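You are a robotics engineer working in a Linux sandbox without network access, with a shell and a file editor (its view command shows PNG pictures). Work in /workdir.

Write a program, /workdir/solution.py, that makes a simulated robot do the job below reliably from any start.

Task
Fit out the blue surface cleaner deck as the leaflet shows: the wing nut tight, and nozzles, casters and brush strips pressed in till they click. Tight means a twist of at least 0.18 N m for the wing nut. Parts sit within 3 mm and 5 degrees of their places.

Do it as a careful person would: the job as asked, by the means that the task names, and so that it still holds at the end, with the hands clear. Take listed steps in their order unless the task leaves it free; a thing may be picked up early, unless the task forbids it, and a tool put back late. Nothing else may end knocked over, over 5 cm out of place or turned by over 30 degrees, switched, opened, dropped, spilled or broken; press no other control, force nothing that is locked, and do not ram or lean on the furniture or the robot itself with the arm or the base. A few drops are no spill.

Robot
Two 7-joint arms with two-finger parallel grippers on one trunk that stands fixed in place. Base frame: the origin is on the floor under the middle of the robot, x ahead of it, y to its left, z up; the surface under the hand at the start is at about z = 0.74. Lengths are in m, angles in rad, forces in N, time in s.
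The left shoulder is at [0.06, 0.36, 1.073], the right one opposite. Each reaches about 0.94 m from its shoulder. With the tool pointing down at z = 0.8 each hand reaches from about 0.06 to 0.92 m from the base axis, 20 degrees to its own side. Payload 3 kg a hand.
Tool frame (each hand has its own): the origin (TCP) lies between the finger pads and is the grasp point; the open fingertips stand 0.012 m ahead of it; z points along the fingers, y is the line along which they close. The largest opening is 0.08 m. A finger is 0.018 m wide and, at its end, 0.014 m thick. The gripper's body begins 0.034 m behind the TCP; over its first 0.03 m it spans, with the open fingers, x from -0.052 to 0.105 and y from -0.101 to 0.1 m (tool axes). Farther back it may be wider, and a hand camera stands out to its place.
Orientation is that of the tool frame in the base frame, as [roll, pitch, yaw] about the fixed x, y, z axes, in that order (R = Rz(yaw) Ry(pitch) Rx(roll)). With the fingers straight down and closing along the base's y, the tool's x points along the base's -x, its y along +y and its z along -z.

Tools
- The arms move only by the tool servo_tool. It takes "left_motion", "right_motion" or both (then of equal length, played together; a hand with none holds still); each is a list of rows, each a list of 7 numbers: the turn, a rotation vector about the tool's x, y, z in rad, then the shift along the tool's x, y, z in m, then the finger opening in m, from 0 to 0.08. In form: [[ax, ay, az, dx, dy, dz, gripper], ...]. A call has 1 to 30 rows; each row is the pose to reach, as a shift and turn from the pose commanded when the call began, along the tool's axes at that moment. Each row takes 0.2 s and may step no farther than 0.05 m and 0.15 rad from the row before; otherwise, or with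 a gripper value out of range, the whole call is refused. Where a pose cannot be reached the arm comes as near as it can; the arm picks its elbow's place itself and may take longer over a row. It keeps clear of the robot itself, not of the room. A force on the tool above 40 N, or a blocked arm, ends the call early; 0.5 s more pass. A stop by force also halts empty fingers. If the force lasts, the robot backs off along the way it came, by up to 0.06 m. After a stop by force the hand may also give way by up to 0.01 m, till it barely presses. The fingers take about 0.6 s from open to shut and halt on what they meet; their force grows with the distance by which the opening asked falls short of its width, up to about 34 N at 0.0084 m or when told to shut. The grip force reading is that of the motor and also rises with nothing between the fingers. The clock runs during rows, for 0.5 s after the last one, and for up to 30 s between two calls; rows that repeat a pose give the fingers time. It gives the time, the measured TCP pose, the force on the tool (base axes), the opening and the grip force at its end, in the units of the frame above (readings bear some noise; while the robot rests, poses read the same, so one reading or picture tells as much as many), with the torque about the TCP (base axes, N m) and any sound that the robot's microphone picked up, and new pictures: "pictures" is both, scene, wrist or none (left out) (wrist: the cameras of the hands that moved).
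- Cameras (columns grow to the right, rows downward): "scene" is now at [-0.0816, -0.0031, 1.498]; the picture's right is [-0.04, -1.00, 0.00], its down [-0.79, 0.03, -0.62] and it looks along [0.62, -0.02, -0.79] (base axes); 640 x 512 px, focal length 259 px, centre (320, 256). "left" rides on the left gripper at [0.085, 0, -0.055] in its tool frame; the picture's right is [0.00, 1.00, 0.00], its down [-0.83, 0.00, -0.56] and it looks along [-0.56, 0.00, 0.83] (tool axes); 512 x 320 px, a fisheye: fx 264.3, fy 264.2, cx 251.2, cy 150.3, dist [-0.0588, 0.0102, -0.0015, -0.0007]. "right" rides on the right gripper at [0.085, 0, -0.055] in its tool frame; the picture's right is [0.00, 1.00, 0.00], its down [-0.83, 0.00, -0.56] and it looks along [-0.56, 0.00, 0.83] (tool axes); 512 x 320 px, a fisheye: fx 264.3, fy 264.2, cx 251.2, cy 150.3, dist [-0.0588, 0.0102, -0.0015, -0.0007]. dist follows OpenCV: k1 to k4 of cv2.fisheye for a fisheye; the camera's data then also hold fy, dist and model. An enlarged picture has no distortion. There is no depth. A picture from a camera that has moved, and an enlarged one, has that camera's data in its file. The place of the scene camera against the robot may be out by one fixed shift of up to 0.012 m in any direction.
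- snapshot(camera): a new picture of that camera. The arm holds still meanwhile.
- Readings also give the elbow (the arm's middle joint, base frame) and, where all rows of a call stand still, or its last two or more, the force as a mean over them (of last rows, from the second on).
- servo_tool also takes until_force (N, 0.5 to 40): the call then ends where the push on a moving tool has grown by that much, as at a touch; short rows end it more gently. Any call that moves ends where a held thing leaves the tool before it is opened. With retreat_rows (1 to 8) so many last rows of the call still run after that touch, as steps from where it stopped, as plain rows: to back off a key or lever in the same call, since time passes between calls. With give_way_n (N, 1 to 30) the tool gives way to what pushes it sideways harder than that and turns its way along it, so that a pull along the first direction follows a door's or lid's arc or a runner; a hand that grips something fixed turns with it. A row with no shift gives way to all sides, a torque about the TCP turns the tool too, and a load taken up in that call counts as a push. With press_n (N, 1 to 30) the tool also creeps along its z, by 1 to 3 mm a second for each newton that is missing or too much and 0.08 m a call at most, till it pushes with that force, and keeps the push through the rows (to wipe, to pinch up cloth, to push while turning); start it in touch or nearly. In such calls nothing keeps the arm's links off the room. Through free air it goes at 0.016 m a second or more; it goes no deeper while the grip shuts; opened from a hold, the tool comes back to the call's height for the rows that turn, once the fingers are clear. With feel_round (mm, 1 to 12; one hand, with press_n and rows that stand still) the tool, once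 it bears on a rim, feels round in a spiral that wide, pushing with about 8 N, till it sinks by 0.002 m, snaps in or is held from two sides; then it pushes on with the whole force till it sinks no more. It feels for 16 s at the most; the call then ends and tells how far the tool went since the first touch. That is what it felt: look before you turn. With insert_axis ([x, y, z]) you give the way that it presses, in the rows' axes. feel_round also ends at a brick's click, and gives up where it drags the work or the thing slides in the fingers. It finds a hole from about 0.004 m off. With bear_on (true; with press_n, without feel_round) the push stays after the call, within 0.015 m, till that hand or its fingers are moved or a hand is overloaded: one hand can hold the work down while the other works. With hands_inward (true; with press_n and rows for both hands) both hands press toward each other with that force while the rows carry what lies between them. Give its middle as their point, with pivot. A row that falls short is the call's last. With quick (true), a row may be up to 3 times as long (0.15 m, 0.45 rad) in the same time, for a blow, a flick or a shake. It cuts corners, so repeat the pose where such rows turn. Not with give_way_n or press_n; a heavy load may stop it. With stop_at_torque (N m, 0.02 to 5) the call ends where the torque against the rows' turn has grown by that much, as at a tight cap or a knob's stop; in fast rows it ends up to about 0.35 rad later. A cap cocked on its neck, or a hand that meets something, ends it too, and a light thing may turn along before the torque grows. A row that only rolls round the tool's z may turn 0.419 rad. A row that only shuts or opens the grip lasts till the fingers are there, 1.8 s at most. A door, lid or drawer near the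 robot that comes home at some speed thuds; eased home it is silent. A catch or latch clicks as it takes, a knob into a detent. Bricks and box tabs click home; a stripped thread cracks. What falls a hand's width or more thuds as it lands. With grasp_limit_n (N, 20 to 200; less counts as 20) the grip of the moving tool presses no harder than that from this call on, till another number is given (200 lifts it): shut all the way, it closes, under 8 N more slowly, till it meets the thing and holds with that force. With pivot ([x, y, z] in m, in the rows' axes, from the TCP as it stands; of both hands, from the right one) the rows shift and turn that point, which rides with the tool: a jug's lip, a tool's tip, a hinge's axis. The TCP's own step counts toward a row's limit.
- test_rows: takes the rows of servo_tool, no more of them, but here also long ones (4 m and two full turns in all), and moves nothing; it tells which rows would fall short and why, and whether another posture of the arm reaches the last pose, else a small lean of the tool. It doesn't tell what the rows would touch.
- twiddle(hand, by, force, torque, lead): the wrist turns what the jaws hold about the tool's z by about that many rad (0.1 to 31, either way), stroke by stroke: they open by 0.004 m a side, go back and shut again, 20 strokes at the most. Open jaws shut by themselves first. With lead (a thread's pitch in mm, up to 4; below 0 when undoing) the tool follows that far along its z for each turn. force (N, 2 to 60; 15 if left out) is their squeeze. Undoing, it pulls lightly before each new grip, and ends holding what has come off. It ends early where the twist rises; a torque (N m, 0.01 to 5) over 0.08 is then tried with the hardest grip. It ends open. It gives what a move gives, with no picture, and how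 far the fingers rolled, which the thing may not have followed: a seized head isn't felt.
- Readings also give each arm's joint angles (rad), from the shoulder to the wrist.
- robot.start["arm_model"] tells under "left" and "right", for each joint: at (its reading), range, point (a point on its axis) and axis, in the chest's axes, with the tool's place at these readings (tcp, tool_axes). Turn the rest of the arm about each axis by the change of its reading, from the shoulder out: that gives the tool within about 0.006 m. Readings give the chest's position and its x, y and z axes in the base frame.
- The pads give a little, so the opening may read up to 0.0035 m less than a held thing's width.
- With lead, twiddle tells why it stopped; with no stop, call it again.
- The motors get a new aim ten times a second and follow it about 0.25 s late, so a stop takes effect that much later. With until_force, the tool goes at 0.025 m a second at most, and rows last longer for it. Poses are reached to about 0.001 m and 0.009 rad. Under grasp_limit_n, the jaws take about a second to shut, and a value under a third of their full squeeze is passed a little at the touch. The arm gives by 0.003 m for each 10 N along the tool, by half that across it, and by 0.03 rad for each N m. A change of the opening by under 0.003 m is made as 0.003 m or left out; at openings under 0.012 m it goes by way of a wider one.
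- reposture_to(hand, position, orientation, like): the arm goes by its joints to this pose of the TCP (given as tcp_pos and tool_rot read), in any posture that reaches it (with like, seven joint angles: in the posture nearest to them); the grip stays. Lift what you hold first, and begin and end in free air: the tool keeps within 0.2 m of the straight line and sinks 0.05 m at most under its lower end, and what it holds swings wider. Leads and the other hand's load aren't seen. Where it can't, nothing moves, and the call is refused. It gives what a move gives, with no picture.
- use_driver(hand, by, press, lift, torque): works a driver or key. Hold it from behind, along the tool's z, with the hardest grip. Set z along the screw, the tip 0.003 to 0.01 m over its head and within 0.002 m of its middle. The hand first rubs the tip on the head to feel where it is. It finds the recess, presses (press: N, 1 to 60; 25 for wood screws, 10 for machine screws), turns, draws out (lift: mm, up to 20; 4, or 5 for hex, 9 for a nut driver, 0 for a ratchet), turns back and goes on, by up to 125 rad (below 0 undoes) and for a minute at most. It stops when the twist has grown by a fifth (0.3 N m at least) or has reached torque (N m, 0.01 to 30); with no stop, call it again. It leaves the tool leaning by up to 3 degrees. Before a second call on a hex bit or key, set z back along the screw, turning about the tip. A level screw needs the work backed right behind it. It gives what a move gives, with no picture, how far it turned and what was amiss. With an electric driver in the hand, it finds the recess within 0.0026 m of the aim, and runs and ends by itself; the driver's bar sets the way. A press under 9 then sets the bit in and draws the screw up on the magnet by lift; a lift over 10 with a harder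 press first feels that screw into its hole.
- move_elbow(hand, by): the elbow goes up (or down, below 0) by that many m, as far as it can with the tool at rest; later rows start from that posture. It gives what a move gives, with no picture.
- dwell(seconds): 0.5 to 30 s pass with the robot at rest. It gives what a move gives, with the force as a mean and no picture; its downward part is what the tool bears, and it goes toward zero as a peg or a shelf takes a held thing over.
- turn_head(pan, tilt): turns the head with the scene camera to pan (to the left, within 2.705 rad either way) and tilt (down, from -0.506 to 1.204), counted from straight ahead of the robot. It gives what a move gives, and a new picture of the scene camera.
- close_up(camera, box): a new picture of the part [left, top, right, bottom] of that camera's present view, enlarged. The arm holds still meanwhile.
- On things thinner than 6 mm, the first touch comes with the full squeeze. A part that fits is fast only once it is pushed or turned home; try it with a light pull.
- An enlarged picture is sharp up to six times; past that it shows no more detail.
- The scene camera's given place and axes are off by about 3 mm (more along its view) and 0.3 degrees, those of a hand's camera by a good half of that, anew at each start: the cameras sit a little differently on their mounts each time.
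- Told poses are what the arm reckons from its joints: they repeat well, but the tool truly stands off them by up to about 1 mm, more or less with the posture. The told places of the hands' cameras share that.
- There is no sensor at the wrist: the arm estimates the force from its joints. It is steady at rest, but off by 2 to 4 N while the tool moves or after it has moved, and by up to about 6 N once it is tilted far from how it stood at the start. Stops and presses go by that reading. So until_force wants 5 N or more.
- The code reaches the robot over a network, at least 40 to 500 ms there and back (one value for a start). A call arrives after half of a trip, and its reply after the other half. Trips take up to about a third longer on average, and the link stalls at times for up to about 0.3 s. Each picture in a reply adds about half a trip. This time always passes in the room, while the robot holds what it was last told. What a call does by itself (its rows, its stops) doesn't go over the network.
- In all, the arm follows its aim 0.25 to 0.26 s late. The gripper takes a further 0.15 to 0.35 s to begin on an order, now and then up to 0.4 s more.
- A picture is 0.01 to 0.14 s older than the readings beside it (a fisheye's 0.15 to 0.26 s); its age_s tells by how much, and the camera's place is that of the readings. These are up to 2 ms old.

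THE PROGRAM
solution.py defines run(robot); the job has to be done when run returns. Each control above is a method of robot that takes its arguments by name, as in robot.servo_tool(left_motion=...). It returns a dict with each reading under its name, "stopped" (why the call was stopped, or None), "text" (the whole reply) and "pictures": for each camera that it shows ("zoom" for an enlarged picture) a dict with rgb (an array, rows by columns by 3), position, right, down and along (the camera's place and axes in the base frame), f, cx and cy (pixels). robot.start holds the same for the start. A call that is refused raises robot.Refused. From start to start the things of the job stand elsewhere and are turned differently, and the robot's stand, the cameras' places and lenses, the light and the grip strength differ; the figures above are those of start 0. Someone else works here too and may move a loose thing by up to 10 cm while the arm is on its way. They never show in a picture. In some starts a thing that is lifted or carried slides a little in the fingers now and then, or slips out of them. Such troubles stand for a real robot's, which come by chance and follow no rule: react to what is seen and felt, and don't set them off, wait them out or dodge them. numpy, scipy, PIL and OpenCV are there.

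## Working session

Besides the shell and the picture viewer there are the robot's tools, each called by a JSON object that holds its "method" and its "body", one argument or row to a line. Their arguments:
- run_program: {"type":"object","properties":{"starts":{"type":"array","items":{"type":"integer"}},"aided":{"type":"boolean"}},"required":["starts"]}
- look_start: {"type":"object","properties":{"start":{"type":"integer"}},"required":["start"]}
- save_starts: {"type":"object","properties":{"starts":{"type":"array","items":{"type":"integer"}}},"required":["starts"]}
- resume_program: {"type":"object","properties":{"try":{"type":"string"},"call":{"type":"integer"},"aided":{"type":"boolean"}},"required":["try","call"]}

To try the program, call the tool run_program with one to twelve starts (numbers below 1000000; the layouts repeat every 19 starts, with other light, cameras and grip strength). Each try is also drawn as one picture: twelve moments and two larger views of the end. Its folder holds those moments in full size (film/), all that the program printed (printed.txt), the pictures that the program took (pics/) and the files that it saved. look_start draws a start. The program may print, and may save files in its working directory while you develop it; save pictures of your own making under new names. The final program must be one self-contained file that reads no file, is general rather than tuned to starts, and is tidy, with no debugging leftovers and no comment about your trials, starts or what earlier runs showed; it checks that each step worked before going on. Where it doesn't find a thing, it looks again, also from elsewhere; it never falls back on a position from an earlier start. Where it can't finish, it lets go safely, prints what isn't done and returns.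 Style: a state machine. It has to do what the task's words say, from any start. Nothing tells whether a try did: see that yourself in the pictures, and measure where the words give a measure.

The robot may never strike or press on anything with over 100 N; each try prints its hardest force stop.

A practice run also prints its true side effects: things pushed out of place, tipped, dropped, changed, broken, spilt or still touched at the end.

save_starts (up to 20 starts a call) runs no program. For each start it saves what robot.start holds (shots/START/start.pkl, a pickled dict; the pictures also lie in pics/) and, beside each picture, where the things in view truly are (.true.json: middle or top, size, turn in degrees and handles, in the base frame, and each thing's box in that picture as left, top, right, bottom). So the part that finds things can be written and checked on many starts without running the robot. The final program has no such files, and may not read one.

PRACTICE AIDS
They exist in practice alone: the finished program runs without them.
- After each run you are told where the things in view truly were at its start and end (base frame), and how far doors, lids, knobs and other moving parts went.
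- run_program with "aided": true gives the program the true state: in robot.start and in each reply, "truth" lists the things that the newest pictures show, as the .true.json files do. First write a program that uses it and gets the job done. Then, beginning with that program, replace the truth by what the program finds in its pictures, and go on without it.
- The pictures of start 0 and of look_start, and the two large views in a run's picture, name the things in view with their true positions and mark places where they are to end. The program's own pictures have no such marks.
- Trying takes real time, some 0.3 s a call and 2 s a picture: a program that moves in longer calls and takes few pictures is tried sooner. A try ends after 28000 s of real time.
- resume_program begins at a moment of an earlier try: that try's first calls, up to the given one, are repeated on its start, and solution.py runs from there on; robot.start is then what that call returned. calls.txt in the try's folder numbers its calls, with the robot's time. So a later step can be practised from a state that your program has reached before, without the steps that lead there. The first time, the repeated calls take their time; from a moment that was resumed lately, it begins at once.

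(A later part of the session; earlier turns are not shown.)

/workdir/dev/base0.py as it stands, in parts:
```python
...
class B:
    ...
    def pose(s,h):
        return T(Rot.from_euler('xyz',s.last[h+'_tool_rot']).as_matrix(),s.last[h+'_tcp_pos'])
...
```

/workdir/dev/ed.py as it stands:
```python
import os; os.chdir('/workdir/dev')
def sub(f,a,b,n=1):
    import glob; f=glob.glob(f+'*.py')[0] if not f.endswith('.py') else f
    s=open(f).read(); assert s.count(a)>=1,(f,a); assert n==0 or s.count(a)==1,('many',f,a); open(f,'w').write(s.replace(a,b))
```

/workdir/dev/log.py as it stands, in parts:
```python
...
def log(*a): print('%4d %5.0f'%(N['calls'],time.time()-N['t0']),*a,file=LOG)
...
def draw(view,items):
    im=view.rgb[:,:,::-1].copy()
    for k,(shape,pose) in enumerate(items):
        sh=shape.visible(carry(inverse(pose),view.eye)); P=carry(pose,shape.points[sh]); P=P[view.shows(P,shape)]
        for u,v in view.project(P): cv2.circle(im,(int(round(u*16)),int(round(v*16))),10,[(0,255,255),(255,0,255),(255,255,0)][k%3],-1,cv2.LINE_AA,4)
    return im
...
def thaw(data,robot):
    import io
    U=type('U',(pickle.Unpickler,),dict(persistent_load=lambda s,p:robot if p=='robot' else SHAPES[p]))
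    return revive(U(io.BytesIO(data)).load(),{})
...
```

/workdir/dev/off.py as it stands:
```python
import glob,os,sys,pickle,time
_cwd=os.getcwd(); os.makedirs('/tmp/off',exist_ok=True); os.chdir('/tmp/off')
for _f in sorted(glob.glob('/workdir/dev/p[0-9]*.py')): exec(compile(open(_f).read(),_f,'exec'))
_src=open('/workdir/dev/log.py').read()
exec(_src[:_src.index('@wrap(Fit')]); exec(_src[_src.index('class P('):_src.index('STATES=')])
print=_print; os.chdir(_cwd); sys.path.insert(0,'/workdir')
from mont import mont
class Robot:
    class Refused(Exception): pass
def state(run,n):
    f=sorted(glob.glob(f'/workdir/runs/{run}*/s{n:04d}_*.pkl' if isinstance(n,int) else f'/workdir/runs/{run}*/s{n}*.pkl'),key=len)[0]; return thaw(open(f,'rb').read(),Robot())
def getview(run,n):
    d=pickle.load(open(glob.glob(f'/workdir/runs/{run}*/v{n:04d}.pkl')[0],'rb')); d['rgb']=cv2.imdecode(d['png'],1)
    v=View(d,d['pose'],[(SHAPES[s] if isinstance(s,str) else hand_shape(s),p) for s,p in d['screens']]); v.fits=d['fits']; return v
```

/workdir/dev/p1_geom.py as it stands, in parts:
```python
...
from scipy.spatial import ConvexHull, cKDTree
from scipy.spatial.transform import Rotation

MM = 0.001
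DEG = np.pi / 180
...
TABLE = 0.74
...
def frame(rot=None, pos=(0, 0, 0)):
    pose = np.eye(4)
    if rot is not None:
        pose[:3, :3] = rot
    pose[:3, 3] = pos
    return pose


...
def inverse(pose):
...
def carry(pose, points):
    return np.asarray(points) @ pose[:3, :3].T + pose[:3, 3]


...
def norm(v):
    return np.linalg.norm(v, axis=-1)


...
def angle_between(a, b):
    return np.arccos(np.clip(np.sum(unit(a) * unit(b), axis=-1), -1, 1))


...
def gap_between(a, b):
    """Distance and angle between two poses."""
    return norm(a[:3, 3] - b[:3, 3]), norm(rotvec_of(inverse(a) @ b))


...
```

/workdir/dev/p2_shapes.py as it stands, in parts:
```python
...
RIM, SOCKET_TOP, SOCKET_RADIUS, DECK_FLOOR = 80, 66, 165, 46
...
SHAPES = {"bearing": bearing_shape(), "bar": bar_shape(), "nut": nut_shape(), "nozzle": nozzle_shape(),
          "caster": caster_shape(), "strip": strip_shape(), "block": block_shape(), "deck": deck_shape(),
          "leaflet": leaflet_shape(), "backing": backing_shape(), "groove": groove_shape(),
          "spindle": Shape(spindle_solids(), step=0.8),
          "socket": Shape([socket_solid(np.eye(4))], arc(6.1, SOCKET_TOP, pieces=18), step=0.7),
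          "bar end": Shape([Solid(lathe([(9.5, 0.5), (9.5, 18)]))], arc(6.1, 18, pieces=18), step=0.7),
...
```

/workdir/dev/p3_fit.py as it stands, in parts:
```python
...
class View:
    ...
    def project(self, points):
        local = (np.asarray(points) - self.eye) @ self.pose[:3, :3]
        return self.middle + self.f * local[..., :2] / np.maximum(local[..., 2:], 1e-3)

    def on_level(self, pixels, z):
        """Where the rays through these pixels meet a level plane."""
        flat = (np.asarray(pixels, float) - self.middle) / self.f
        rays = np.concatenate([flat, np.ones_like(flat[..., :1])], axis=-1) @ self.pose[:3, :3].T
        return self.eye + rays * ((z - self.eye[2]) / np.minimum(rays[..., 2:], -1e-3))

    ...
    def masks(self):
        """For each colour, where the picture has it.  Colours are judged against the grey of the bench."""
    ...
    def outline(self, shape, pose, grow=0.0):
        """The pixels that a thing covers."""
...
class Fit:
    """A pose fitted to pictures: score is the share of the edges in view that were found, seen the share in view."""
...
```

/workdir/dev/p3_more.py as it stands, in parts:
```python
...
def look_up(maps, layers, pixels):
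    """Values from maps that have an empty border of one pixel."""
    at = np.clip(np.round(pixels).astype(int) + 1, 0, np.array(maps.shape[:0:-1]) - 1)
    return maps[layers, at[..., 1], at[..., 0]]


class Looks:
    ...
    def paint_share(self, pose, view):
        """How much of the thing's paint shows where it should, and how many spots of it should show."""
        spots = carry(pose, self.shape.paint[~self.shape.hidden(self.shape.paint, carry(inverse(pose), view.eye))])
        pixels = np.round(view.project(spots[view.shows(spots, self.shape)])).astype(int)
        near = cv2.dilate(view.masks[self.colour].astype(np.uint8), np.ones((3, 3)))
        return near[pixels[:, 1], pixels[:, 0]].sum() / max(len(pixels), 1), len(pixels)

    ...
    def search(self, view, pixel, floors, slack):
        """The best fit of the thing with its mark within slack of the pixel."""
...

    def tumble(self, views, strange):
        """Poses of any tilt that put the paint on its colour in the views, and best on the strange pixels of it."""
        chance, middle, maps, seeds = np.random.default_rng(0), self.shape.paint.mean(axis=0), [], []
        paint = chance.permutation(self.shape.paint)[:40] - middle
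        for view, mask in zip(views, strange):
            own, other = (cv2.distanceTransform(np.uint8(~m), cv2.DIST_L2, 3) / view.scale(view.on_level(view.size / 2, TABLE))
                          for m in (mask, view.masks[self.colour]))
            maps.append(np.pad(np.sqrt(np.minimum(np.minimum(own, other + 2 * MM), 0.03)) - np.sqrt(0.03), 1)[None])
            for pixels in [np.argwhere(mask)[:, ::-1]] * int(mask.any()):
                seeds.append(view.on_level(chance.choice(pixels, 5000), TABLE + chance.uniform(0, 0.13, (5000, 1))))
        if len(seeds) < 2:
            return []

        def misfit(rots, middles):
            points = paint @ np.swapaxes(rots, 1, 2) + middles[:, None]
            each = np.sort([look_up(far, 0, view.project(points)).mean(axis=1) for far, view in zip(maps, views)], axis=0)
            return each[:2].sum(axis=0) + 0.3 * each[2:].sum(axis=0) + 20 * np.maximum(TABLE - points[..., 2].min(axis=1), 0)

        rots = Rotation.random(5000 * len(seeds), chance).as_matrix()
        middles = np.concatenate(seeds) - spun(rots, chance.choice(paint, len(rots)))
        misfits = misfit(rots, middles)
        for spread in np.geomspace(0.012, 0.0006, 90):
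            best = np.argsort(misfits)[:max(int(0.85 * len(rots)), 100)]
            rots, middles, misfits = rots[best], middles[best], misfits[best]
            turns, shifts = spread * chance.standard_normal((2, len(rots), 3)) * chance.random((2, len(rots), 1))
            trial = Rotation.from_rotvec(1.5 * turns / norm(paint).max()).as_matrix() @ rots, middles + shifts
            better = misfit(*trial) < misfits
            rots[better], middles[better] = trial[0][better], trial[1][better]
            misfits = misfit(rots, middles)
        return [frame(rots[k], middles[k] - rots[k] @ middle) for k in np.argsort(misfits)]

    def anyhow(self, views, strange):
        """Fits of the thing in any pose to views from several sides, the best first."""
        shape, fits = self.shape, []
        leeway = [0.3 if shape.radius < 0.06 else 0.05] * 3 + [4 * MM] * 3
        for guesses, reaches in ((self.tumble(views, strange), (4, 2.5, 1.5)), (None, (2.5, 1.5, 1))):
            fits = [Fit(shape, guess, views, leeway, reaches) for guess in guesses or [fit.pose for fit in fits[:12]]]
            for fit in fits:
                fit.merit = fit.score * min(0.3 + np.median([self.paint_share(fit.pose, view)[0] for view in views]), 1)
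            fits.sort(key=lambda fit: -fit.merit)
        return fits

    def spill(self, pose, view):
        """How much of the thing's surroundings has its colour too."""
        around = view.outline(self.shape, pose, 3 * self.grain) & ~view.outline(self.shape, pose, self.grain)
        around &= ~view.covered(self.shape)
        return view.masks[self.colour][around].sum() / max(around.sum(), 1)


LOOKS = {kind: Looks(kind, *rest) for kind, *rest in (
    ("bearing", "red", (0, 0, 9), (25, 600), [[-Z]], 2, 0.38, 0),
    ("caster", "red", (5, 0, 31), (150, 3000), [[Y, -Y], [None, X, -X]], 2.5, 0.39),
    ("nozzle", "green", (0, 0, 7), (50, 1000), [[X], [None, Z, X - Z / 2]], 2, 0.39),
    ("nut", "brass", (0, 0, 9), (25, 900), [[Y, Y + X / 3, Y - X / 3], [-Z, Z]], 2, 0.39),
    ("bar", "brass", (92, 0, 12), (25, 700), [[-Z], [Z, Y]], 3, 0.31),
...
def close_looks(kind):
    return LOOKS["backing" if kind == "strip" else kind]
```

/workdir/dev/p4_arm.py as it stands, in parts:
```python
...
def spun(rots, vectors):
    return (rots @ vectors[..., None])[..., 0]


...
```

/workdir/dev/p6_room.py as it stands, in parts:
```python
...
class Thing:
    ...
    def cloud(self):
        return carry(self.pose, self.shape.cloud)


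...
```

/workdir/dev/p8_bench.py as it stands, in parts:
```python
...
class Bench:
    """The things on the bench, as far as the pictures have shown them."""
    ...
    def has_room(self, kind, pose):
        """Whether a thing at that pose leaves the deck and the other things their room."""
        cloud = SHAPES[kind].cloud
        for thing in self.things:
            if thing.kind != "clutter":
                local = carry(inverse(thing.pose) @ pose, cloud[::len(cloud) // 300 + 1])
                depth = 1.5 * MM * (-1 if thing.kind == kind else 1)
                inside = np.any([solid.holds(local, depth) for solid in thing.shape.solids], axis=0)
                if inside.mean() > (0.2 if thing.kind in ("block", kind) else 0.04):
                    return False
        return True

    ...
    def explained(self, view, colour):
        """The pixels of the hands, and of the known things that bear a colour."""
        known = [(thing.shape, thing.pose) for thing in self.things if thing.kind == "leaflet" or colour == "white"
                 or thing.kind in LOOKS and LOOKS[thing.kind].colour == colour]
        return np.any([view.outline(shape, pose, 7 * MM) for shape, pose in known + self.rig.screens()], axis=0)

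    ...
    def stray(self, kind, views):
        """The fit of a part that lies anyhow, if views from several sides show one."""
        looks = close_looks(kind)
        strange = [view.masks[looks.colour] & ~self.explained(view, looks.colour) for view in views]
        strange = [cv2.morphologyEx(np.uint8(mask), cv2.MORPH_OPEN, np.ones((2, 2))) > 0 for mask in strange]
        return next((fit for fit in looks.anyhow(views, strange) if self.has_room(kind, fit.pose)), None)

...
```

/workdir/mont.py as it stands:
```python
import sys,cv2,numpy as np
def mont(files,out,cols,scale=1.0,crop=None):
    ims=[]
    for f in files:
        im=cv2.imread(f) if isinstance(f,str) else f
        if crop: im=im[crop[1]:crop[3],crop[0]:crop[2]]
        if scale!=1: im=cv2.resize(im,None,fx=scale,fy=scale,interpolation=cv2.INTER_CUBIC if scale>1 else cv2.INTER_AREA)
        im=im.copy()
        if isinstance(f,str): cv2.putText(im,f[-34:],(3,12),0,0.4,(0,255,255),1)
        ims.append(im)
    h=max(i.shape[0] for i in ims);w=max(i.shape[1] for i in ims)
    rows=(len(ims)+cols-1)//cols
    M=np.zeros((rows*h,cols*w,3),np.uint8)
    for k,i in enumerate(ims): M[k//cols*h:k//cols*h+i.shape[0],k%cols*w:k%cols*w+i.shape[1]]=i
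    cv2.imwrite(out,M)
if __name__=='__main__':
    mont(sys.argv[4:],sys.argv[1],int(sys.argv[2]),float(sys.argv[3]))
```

```bash
cd /workdir; grep -E "DROP|view|  \+ |##|heard" runs/039*/log.txt | cut -c1-160 | sed 's/  */ /g' | awk '/DROP/{p=1} p' | grep -vE "view [0-9]+ *$" | head -70
```

```text
 59 18 DROP nozzle [0.549 0.013 0.98 ]
 69 34 view 69 nozzle 0.57/0.57/0.88 [0.54 0.054 0.797]
 76 48 + nozzle [0.541 0.054 0.797] yaw -116 z [ 0.5 -0.9 0. ]
 76 48 view 76 nozzle 0.76/0.86/0.84 [0.541 0.054 0.797]
 79 53 view 79 nozzle 0.78/0.78/1.00 [ 0.292 -0.288 0.751]
 87 64 servo l dt 2.2 [0.3948, -0.0077, 0.9802] F [0.4, -0.1, -3.0] Tz -0.25 w 0.08 j7 0.367 heard: thud
 87 64 DROP nozzle [ 0.394 -0.008 0.98 ]
 93 74 view 93 nozzle 0.54/0.54/1.00 [ 0.398 -0.01 0.798]
 99 86 + nozzle [ 0.398 -0.01 0.797] yaw -28 z [ 0.7 -0.7 0. ]
 99 86 view 99 nozzle 0.73/0.80/1.00 [ 0.398 -0.01 0.797]
 105 100 view 105 caster 0.69/0.69/1.00 [ 0.733 -0.296 0.752]
 114 111 servo r dt 2.4 [0.5574, -0.0023, 0.9797] F [-0.1, 0.0, 0.1] Tz 0.1 w 0.0798 j7 1.534 heard: thud
 114 111 DROP caster [ 0.557 -0.002 0.98 ]
 120 123 view 120 caster 0.40/0.40/0.74 [0.488 0.086 0.794]
 129 141 + caster [0.481 0.082 0.791] yaw 143 z [ 0.4 -0. 0.9]
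 129 141 view 129 caster 0.67/0.71/0.71 [0.481 0.082 0.791]
 136 153 view 136 caster 0.68/0.68/1.00 [ 0.27 -0.182 0.752]
 144 165 servo r dt 2.3 [0.5167, -0.0707, 0.9798] F [0.5, -0.1, 1.0] Tz 0.04 w 0.0798 j7 -1.581 heard: thud
 144 165 DROP caster [ 0.517 -0.071 0.98 ]
 150 178 view 150 caster 0.33/0.33/0.91 [ 0.49 -0.001 0.793]
 159 196 view 159 caster 0.31/0.32/0.87 [ 0.489 -0.002 0.793]
 166 209 view 166 caster 0.69/0.69/1.00 [ 0.67 -0.2 0.752]
 175 222 servo r dt 2.3 [0.4136, -0.0035, 0.9802] F [0.0, -0.5, -0.3] Tz 0.02 w 0.08 j7 -0.824 heard: thud
 175 222 DROP caster [ 0.413 -0.004 0.98 ]
 185 240 view 185 caster 0.29/0.30/0.65 [ 0.496 -0.007 0.784]
 192 255 + caster [ 0.494 -0.003 0.786] yaw -174 z [ 0.2 -0.6 0.8]
 192 255 view 192 caster 0.38/0.38/0.70 [ 0.494 -0.004 0.785]
 198 264 view 198 nut 0.84/0.85/1.00 [ 0.324 -0.456 0.747]
 207 275 servo r dt 1.9 [0.4201, 0.0862, 0.9788] F [0.1, 0.2, -0.4] Tz -0.06 w 0.0796 j7 -2.063 heard: thud
 207 275 DROP nut [0.42 0.086 0.98 ]
 217 290 view 217 nut 0.65/0.65/0.90 [0.449 0.081 0.795]
 223 302 + nut [0.447 0.08 0.795] yaw 16 z [ 0.4 -0.9 0. ]
 223 302 view 223 nut 0.50/0.56/0.92 [0.448 0.081 0.795]
 226 318 view 226 strip 0.66/0.66/1.00 [0.46 0.288 0.758]
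 235 331 servo l dt 2.2 [0.5117, -0.148, 0.9806] F [1.1, 0.4, -1.4] Tz -0.2 w 0.08 j7 -1.698 heard: thud, thud
 235 331 DROP strip [ 0.512 -0.148 0.98 ]
 245 347 view 245 backing 0.14/0.19/0.51 [ 0.314 -0.16 0.814]
 250 360 view 250 strip 0.70/0.70/1.00 [0.46 0.338 0.758]
 259 374 DROP strip [0.513 0.007 0.98 ]
 265 385 view 265 backing 0.66/0.66/1.00 [0.49 0.023 0.833]
 272 398 view 272 backing 0.20/0.29/0.97 [0.497 0.021 0.829]
 278 407 view 278 bearing 0.83/0.83/1.00 [ 0.356 -0.334 0.745]
 288 422 servo r dt 2.3 [0.5325, -0.0969, 0.9801] F [0.8, -0.3, 0.9] Tz 0.09 w 0.0798 j7 -3.121 heard: thud
 288 422 DROP bearing [ 0.532 -0.097 0.98 ]
 295 434 view 295 bearing 0.81/0.81/1.00 [ 0.46 -0.08 0.791]
 303 449 + bearing [ 0.461 -0.08 0.79 ] yaw -77 z [-0. -0. -1.]
 303 449 view 303 bearing 0.81/0.81/1.00 [ 0.46 -0.08 0.793]
```

View /workdir/runs/039_start1/film.png

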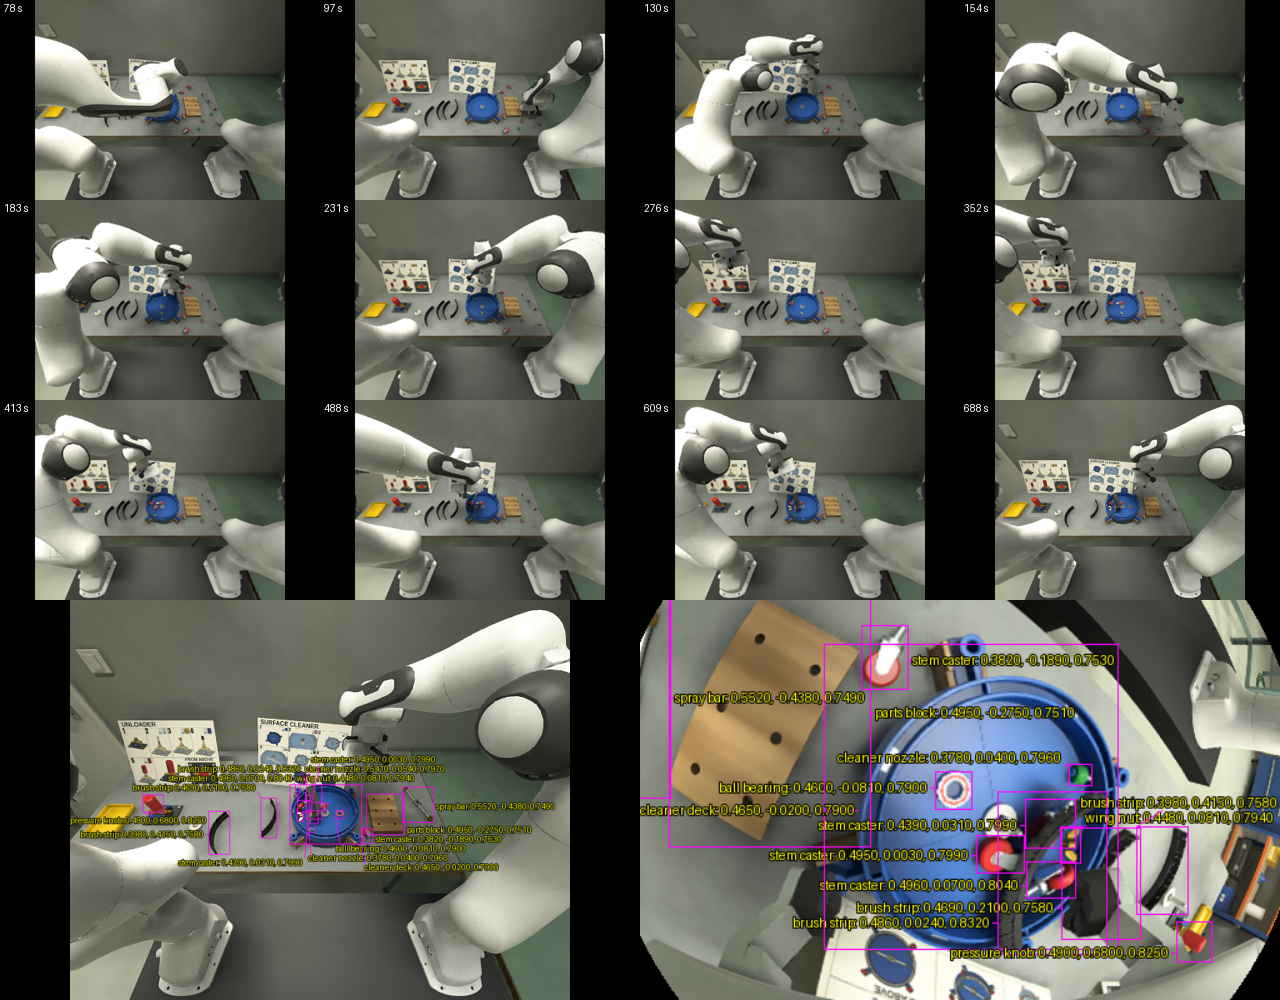

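```bash
cd /workdir; ls runs/039*/v0*.jpg | sed 's/.*v0//;s/.jpg//' | tr '\n' ' '; cat vs.py; python vs.py 039 123 126 129 153 156 159 186 189 192 266 269 272
```

```text
051 065 067 069 072 074 076 079 089 091 093 095 097 099 105 116 118 120 125 127 129 136 146 148 150 155 157 159 166 181 183 185 188 190 192 198 213 215 217 219 221 223 226 241 243 245 250 261 263 265 268 270 272 278 291 293 295 298 300 303 import sys,glob,cv2,os
from mont import mont
run=sys.argv[1]; F=sorted(glob.glob(f'/workdir/runs/{run}*/v*.jpg'))
ims=[cv2.imread(min(F,key=lambda f:abs(int(f[-8:-4])-int(n)))) for n in sys.argv[2:]]
ims=[cv2.resize(i,(512,512)) for i in ims]; mont(ims,'/workdir/v/a.png',min(4,len(ims)),.7 if len(ims)>2 else 1)
```

View /workdir/v/a.png

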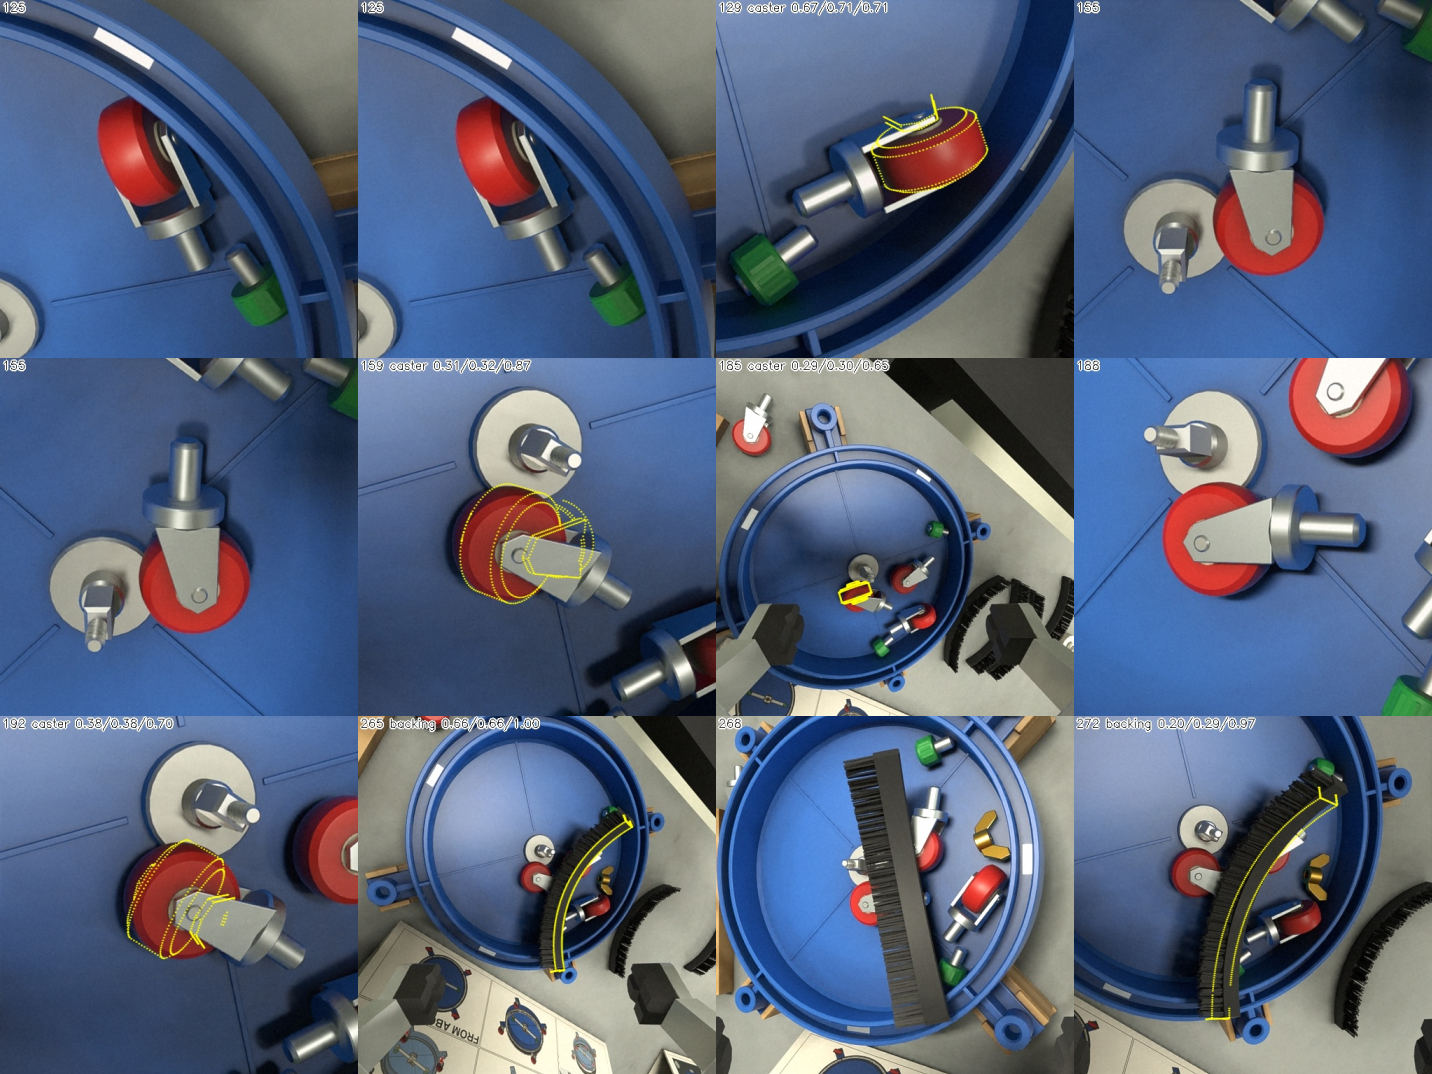

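```bash
cd /workdir/dev; python - <<'EOF'
import re
s=open('p3_more.py').read()
a=s.index('    def tumble('); b=s.index('    def spill(')
s=s[:a]+'''    def tumble(self, views, strange):
        """Poses of any tilt whose paint lies on its colour in the views, and covers the strange pixels of it."""
        chance, middle = np.random.default_rng(0), self.shape.paint.mean(axis=0)
        paint, clues, seeds = chance.permutation(self.shape.paint)[:48] - middle, [], []
        for view, mask in zip(views, strange):
            if mask.any():
                pixels, scale = np.argwhere(mask)[:, ::-1], view.scale(view.on_level(view.size / 2, TABLE))
                far = cv2.distanceTransform(np.uint8(~view.masks[self.colour]), cv2.DIST_L2, 3) / scale
                clues.append((view, np.pad(np.sqrt(np.minimum(far, 0.02)) - np.sqrt(0.02), 1)[None], chance.choice(pixels, 32), scale))
                seeds.append(view.on_level(chance.choice(pixels, 3000), TABLE + chance.uniform(0, 0.13, (3000, 1))))
        if len(clues) < 2:
            return []

        def misfit(rots, middles):
            points, total = paint @ np.swapaxes(rots, 1, 2) + middles[:, None], 0
            for view, far, targets, scale in clues:
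                pixels = view.project(points)
                apart = cdist(targets, pixels.reshape(-1, 2)).reshape(len(targets), len(rots), -1).min(axis=2) / scale
                total = total + look_up(far, 0, pixels).mean(axis=1) + np.sqrt(np.clip(apart, self.grain, 0.02)).mean(axis=0)
            return total + 20 * np.maximum(TABLE - points[..., 2].min(axis=1), 0)

        rots = Rotation.random(3000 * len(seeds), chance).as_matrix()
        middles = np.concatenate(seeds) - spun(rots, chance.choice(paint, len(rots)))
        misfits = misfit(rots, middles)
        for spread in np.geomspace(0.012, 0.0008, 120):
            best = np.argsort(misfits)[:max(int(0.88 * len(rots)), 200)]
            rots, middles, misfits = rots[best], middles[best], misfits[best]
            turns, shifts = spread * chance.standard_normal((2, len(rots), 3)) * chance.random((2, len(rots), 1))
            trial = Rotation.from_rotvec(1.5 * turns / norm(paint).max()).as_matrix() @ rots, middles + shifts
            misses = misfit(*trial)
            better = misses < misfits
            rots[better], middles[better], misfits[better] = trial[0][better], trial[1][better], misses[better]
        return [frame(rots[k], middles[k] - rots[k] @ middle) for k in np.argsort(misfits)]

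    def anyhow(self, views, strange):
        """Fits of the thing in any pose to views from several sides, the best first."""
        shape, fits = self.shape, []
        leeway = [0.3 if shape.radius < 0.06 else 0.1] * 3 + [4 * MM] * 3
        for count, reaches in ((0, (4, 2.5, 1.5)), (30, (4, 2.5, 1.5)), (12, (2.5, 1.5, 1))):
            guesses = [fit.pose for fit in fits[:count]] if count else self.tumble(views, strange)
            fits = [Fit(shape, guess, views, leeway, reaches) for guess in guesses]
            for fit in fits:
                paint = np.median([self.paint_share(fit.pose, view)[0] for view in views])
                fit.merit = fit.score * min(0.3 + paint, 1) * np.sqrt(fit.seen)
            fits.sort(key=lambda fit: -fit.merit)
        return fits

'''+s[b:]
open('p3_more.py','w').write(s)
from ed import *
sub('p1','from scipy.spatial.transform','from scipy.spatial.distance import cdist\nfrom scipy.spatial.transform')
EOF
cat > t_hunt.py <<'EOF'
exec(open('/workdir/dev/off.py').read())
import re
run=sys.argv[1]; want=sys.argv[2:]
L=open(glob.glob(f'/workdir/runs/{run}*/log.txt')[0]).read()
drops=[(int(n),k) for n,k in re.findall(r'(\d+) +\d+ DROP (\w+)',L)]
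V=sorted(int(f[-8:-4]) for f in glob.glob(f'/workdir/runs/{run}*/v*.pkl'))
ims=[]
for n,k in drops:
    if want and k not in want: continue
    job=thaw(open(glob.glob(f'/workdir/runs/{run}*/h{n:04d}.pkl')[0],'rb').read(),Robot())
    job.rig.screens=lambda:[]
    vs=[v for v in V if v>n][:6]
    for part in (vs[:3],vs[3:]):
        if len(part)<3 or part[-1]>n+20: continue
        views=[getview(run,v) for v in part]; t=time.time()
        job.bench.explained=lambda view,colour,b=job.bench:Bench.explained(b,view,colour)|np.any([view.outline(s,p,7*MM) for s,p in view.screens if hasattr(s,'opening') or not isinstance(s,Shape)],axis=0)
        f=job.bench.stray(k,views)
        print(n,k,'%.1fs'%(time.time()-t),f and ('%.2f %.2f %.2f'%(f.merit,f.score,f.seen),carry(f.pose,SHAPES[k].centre).round(3),f.pose[2,:3].round(2)))
        if f and part is not vs[:3] and part[0]==vs[3]: ims+=[cv2.resize(draw(v,[(close_looks(k).shape,f.pose)]),(512,512)) for v in views]
mont(ims,'/workdir/v/a.png',6,.5)
EOF
python t_hunt.py 039
```

```text
59 nozzle 8.4s ('0.53 0.57 0.89', array([0.54 , 0.054, 0.797]), array([-0.3 , -0.95,  0.  ]))
59 nozzle 9.2s ('0.66 0.78 0.85', array([0.541, 0.054, 0.797]), array([-0.87,  0.49,  0.02]))
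87 nozzle 8.5s ('0.54 0.54 1.00', array([ 0.398, -0.01 ,  0.798]), array([ 0.94, -0.33,  0.01]))
87 nozzle 8.8s ('0.66 0.73 1.00', array([ 0.398, -0.01 ,  0.797]), array([ 0.66, -0.75,  0.  ]))
114 caster 11.6s ('0.46 0.55 0.76', array([0.482, 0.081, 0.791]), array([ 0.3 , -0.01,  0.95]))
114 caster 11.8s ('0.57 0.71 0.70', array([0.481, 0.082, 0.791]), array([ 0.38, -0.01,  0.93]))
144 caster 11.2s ('0.29 0.30 0.92', array([ 0.502, -0.002,  0.793]), array([0.3 , 0.77, 0.56]))
144 caster 12.1s ('0.24 0.25 0.98', array([ 0.485, -0.002,  0.797]), array([ 0.47, -0.83,  0.31]))
175 caster 11.6s ('0.28 0.31 0.81', array([ 0.495, -0.002,  0.788]), array([ 0.29, -0.7 ,  0.66]))
175 caster 12.1s ('0.23 0.23 0.99', array([ 0.483, -0.009,  0.803]), array([ 0.85, -0.42, -0.33]))
207 nut 9.6s ('0.60 0.63 0.90', array([0.448, 0.081, 0.795]), array([ 0.27, -0.96,  0.  ]))
207 nut 10.5s ('0.61 0.79 0.92', array([0.449, 0.081, 0.794]), array([ 0.3 , -0.95, -0.02]))
235 strip 9.6s ('0.15 0.25 0.44', array([ 0.414, -0.137,  0.8  ]), array([-0.21, -0.42,  0.88]))
259 strip 9.5s ('0.66 0.66 1.00', array([0.49 , 0.023, 0.833]), array([-0.92, -0.09,  0.39]))
259 strip 9.6s ('0.41 0.66 1.00', array([0.487, 0.023, 0.832]), array([-0.91, -0.12,  0.39]))
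288 bearing 9.1s ('0.81 0.81 1.00', array([ 0.46 , -0.08 ,  0.791]), array([ 0.02, -0.03,  1.  ]))
288 bearing 10.1s ('0.73 0.73 1.00', array([ 0.459, -0.081,  0.793]), array([ 0.01, -0.02, -1.  ]))
```

```bash
cd /workdir/dev; python - <<'EOF'
from ed import *
sub('p3_more','''                total = total + look_up(far, 0, pixels).mean(axis=1) + np.sqrt(np.clip(apart, self.grain, 0.02)).mean(axis=0)
''','''                total = (total + np.sort(look_up(far, 0, pixels))[:, :32].mean(axis=1)
                         + np.sqrt(np.clip(apart, self.grain, 0.02)).mean(axis=0))
''')
sub('p3_more','def anyhow(self, views, strange):','def anyhow(self, views, strange, possible):')
sub('p3_more','"""Fits of the thing in any pose to views','"""Fits of the thing in any possible pose to views')
sub('p3_more','''            fits.sort(key=lambda fit: -fit.merit)
        return fits
''','''            fits = sorted((fit for fit in fits if possible(fit.pose)), key=lambda fit: -fit.merit)
        return fits
''')
sub('p8','''        return next((fit for fit in looks.anyhow(views, strange) if self.has_room(kind, fit.pose)), None)''',
'''        return next(iter(looks.anyhow(views, strange, lambda pose: self.has_room(kind, pose))), None)''')
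sub('p8','''        cloud = SHAPES[kind].cloud
        for thing in self.things:
            if thing.kind != "clutter":
                local = carry(inverse(thing.pose) @ pose, cloud[::len(cloud) // 300 + 1])
''','''        cloud = carry(pose, SHAPES[kind].cloud[::len(SHAPES[kind].cloud) // 300 + 1])
        heights = cloud[norm((cloud - self.deck.pose[:3, 3])[:, :2]) < 0.119, 2] - TABLE - DECK_FLOOR * MM
        if cloud[:, 2].min() < TABLE - 4 * MM or heights.min(initial=0) < -4 * MM and heights.max() > 2 * MM:
            return False
        for thing in self.things:
            if thing.kind != "clutter" and norm(thing.centre - cloud[0]) < thing.shape.radius + 0.2:
                local = carry(inverse(thing.pose), cloud)
''')
EOF
python t_hunt.py 039 caster strip
```

```text
114 caster 11.9s ('0.43 0.44 0.97', array([0.498, 0.071, 0.806]), array([ 0.95,  0.32, -0.01]))
114 caster 12.3s ('0.40 0.42 0.94', array([0.497, 0.071, 0.806]), array([ 0.96,  0.26, -0.06]))
144 caster 11.7s ('0.24 0.24 1.00', array([ 0.481, -0.011,  0.803]), array([ 0.56, -0.83, -0.03]))
144 caster 12.3s ('0.24 0.29 1.00', array([0.502, 0.002, 0.806]), array([-0.3 ,  0.95, -0.11]))
175 caster 11.9s ('0.33 0.33 1.00', array([0.495, 0.003, 0.801]), array([ 0.25, -0.97, -0.03]))
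175 caster 12.0s ('0.26 0.27 1.00', array([0.488, 0.   , 0.802]), array([ 0.57, -0.82, -0.07]))
235 strip 9.3s ('0.16 0.33 0.43', array([ 0.41 , -0.135,  0.815]), array([-0.23, -0.44,  0.87]))
259 strip 9.7s ('0.66 0.66 1.00', array([0.49 , 0.023, 0.833]), array([-0.92, -0.09,  0.39]))
259 strip 9.6s ('0.41 0.65 1.00', array([0.487, 0.023, 0.832]), array([-0.91, -0.12,  0.39]))
```

View /workdir/v/a.png

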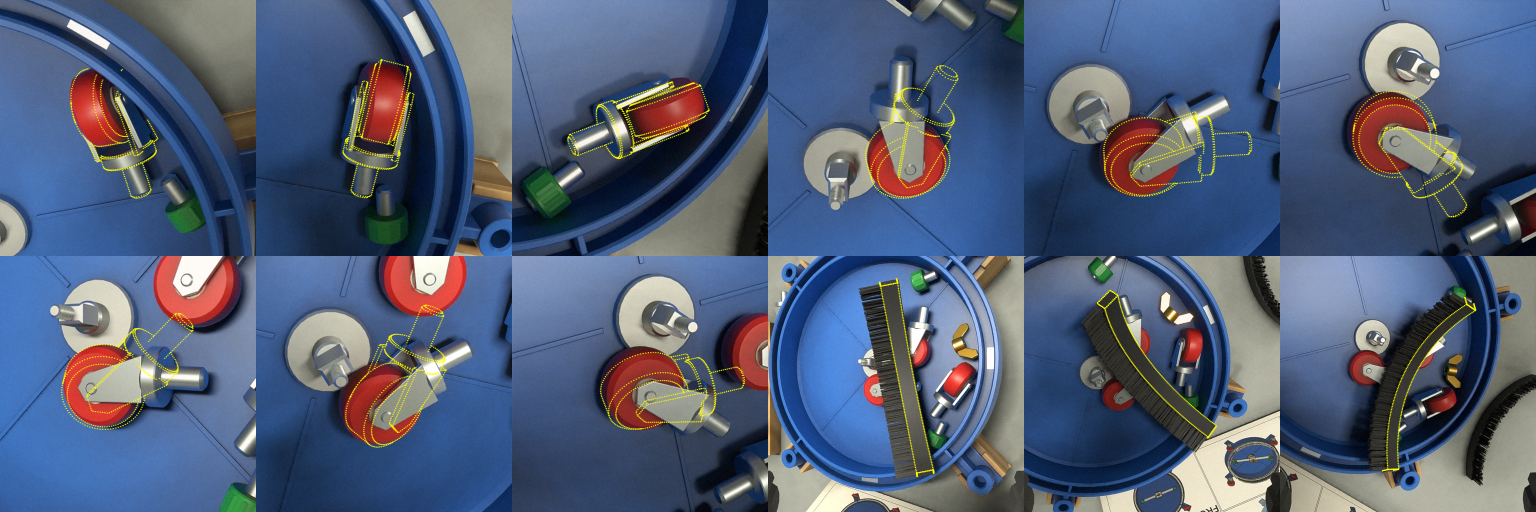

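```bash
cd /workdir/dev; cat > /tmp/t.py <<'EOF'
exec(open('/workdir/dev/off.py').read())
job=thaw(open(glob.glob('/workdir/runs/039*/h0144.pkl')[0],'rb').read(),Robot()); job.rig.screens=lambda:[]
views=[getview('039',v) for v in (155,157,159)]; L=LOOKS['caster']; v=views[0]
f=L.search(v,v.project([.485,-.005,.8]),[TABLE+.046],.016); print(f.merit,carry(f.pose,L.shape.centre))
g=Fit(L.shape,f.pose,views,[.3]*3+[.004]*3,(4,2.5,1.5)); print(g.score,carry(g.pose,L.shape.centre),job.bench.has_room('caster',g.pose),[L.paint_share(g.pose,v) for v in views])
strange=[view.masks['red'] & ~job.bench.explained(view,'red') for view in views]
G=L.tumble(views,strange)
d=np.array([(norm(carry(p,L.shape.centre)-carry(g.pose,L.shape.centre))/MM,gap_between(p,g.pose)[1]/DEG,angle_between(p[:3,1],g.pose[:3,1])/DEG) for p in G]); print(d[np.argsort(d[:,1])][:12]); print(np.percentile(np.minimum(d[:,2],180-d[:,2]),[10,50,90]))
EOF
python /tmp/t.py
```

```text
0.5981712071043511 [0.496 0.002 0.798]
0.6383668435026036 [0.496 0.002 0.8  ] True [(np.float64(0.5833333333333334), 60), (np.float64(0.5774647887323944), 71), (np.float64(0.4342105263157895), 76)]
[[11.1   43.528 27.457]
 [14.338 48.1   23.649]
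 [17.063 55.788 53.551]
 [15.02  56.713 51.825]
 [18.427 59.078 58.011]
 [20.648 60.679 59.509]
 [23.449 65.422 62.143]
 [20.28  69.156 66.611]
 [16.77  70.032 55.232]
 [17.435 70.742 56.107]
 [13.173 71.186 40.15 ]
 [18.423 72.287 69.365]]
[40.147 69.936 86.038]
```

```bash
cd /workdir/dev; python - <<'EOF'
from ed import *
sub('p3_more','''                far = cv2.distanceTransform(np.uint8(~view.masks[self.colour]), cv2.DIST_L2, 3) / scale
''','''                far = cv2.distanceTransform(np.uint8(~view.masks[self.colour]), cv2.DIST_L2, 3) / scale
                far = cv2.distanceTransform(np.uint8(cv2.distanceTransform(np.uint8(far < 0.012), cv2.DIST_L2, 3) / scale < 0.012), cv2.DIST_L2, 3) / scale
''')
sub('p3_more','''                total = (total + np.sort(look_up(far, 0, pixels))[:, :32].mean(axis=1)
                         + np.sqrt(np.clip(apart, self.grain, 0.02)).mean(axis=0))
''','''                total = total + look_up(far, 0, pixels).mean(axis=1) + np.clip(apart, 1.5 * self.grain, 0.02).mean(axis=0)
''')
sub('p3_more','np.pad(np.sqrt(np.minimum(far, 0.02)) - np.sqrt(0.02), 1)[None]','np.pad(np.minimum(far, 0.008) - 0.008, 1)[None]')
sub('p3_more','return total + 20 * np.maximum','return total + 3 * np.maximum')
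EOF
python /tmp/t.py;python t_hunt.py 039 caster strip nut
```

```text
0.5981712071043511 [0.496 0.002 0.798]
0.6383668435026036 [0.496 0.002 0.8  ] True [(np.float64(0.5833333333333334), 60), (np.float64(0.5774647887323944), 71), (np.float64(0.4342105263157895), 76)]
[[17.898 67.772 67.758]
 [19.244 70.458 65.977]
 [19.383 70.697 65.699]
 [19.344 71.687 67.721]
 [19.584 72.552 66.252]
 [19.643 72.559 68.315]
 [19.637 72.844 66.834]
 [19.908 73.234 67.948]
 [19.515 74.474 69.179]
 [20.661 74.736 69.927]
 [19.397 75.367 68.362]
 [21.296 76.541 71.308]]
[66.996 79.018 88.176]
114 caster 13.0s ('0.45 0.46 0.97', array([0.498, 0.071, 0.805]), array([ 0.95,  0.32, -0.02]))
114 caster 13.6s ('0.74 0.82 0.96', array([0.497, 0.07 , 0.804]), array([ 1.  ,  0.01, -0.01]))
144 caster 11.9s ('0.22 0.22 1.00', array([ 0.492, -0.013,  0.815]), array([-0.21, -0.08, -0.97]))
144 caster 12.1s ('0.19 0.21 1.00', array([ 0.492, -0.008,  0.814]), array([ 0.21,  0.57, -0.79]))
175 caster 12.2s ('0.25 0.25 1.00', array([ 0.484, -0.007,  0.807]), array([ 0.42, -0.82, -0.39]))
175 caster 13.0s ('0.19 0.21 1.00', array([ 0.485, -0.013,  0.816]), array([ 0.65,  0.21, -0.73]))
207 nut 10.2s ('0.60 0.63 0.90', array([0.448, 0.081, 0.795]), array([ 0.27, -0.96,  0.  ]))
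207 nut 10.2s ('0.60 0.79 0.92', array([0.449, 0.081, 0.794]), array([ 0.3 , -0.95, -0.02]))
235 strip 9.5s ('0.18 0.28 0.68', array([ 0.405, -0.131,  0.805]), array([-0.17,  0.6 , -0.78]))
259 strip 10.1s ('0.73 0.73 1.00', array([0.487, 0.023, 0.833]), array([-0.91, -0.11,  0.39]))
259 strip 9.9s ('0.34 0.59 1.00', array([0.488, 0.023, 0.832]), array([-0.91, -0.11,  0.39]))
```

```bash
cd /workdir/dev; cat >> /tmp/t.py <<'EOF'
ims=[]
for v,m in zip(views,strange):
    im=draw(v,[(L.shape,G[0])]); im[v.masks['red']]=(0,120,0); im[m]=(0,255,0)
    for u in v.project(carry(G[0],L.shape.paint)): cv2.circle(im,tuple(u.astype(int).tolist()),2,(255,0,255),-1)
    ims.append(cv2.resize(im,(512,512)))
mont(ims,'/workdir/v/a.png',3,.7); print(len(L.shape.paint),L.shape.paint.min(0),L.shape.paint.max(0))
EOF
python /tmp/t.py | tail -1
```

```text
172 [-0.013 -0.008  0.011] [0.023 0.008 0.047]
```

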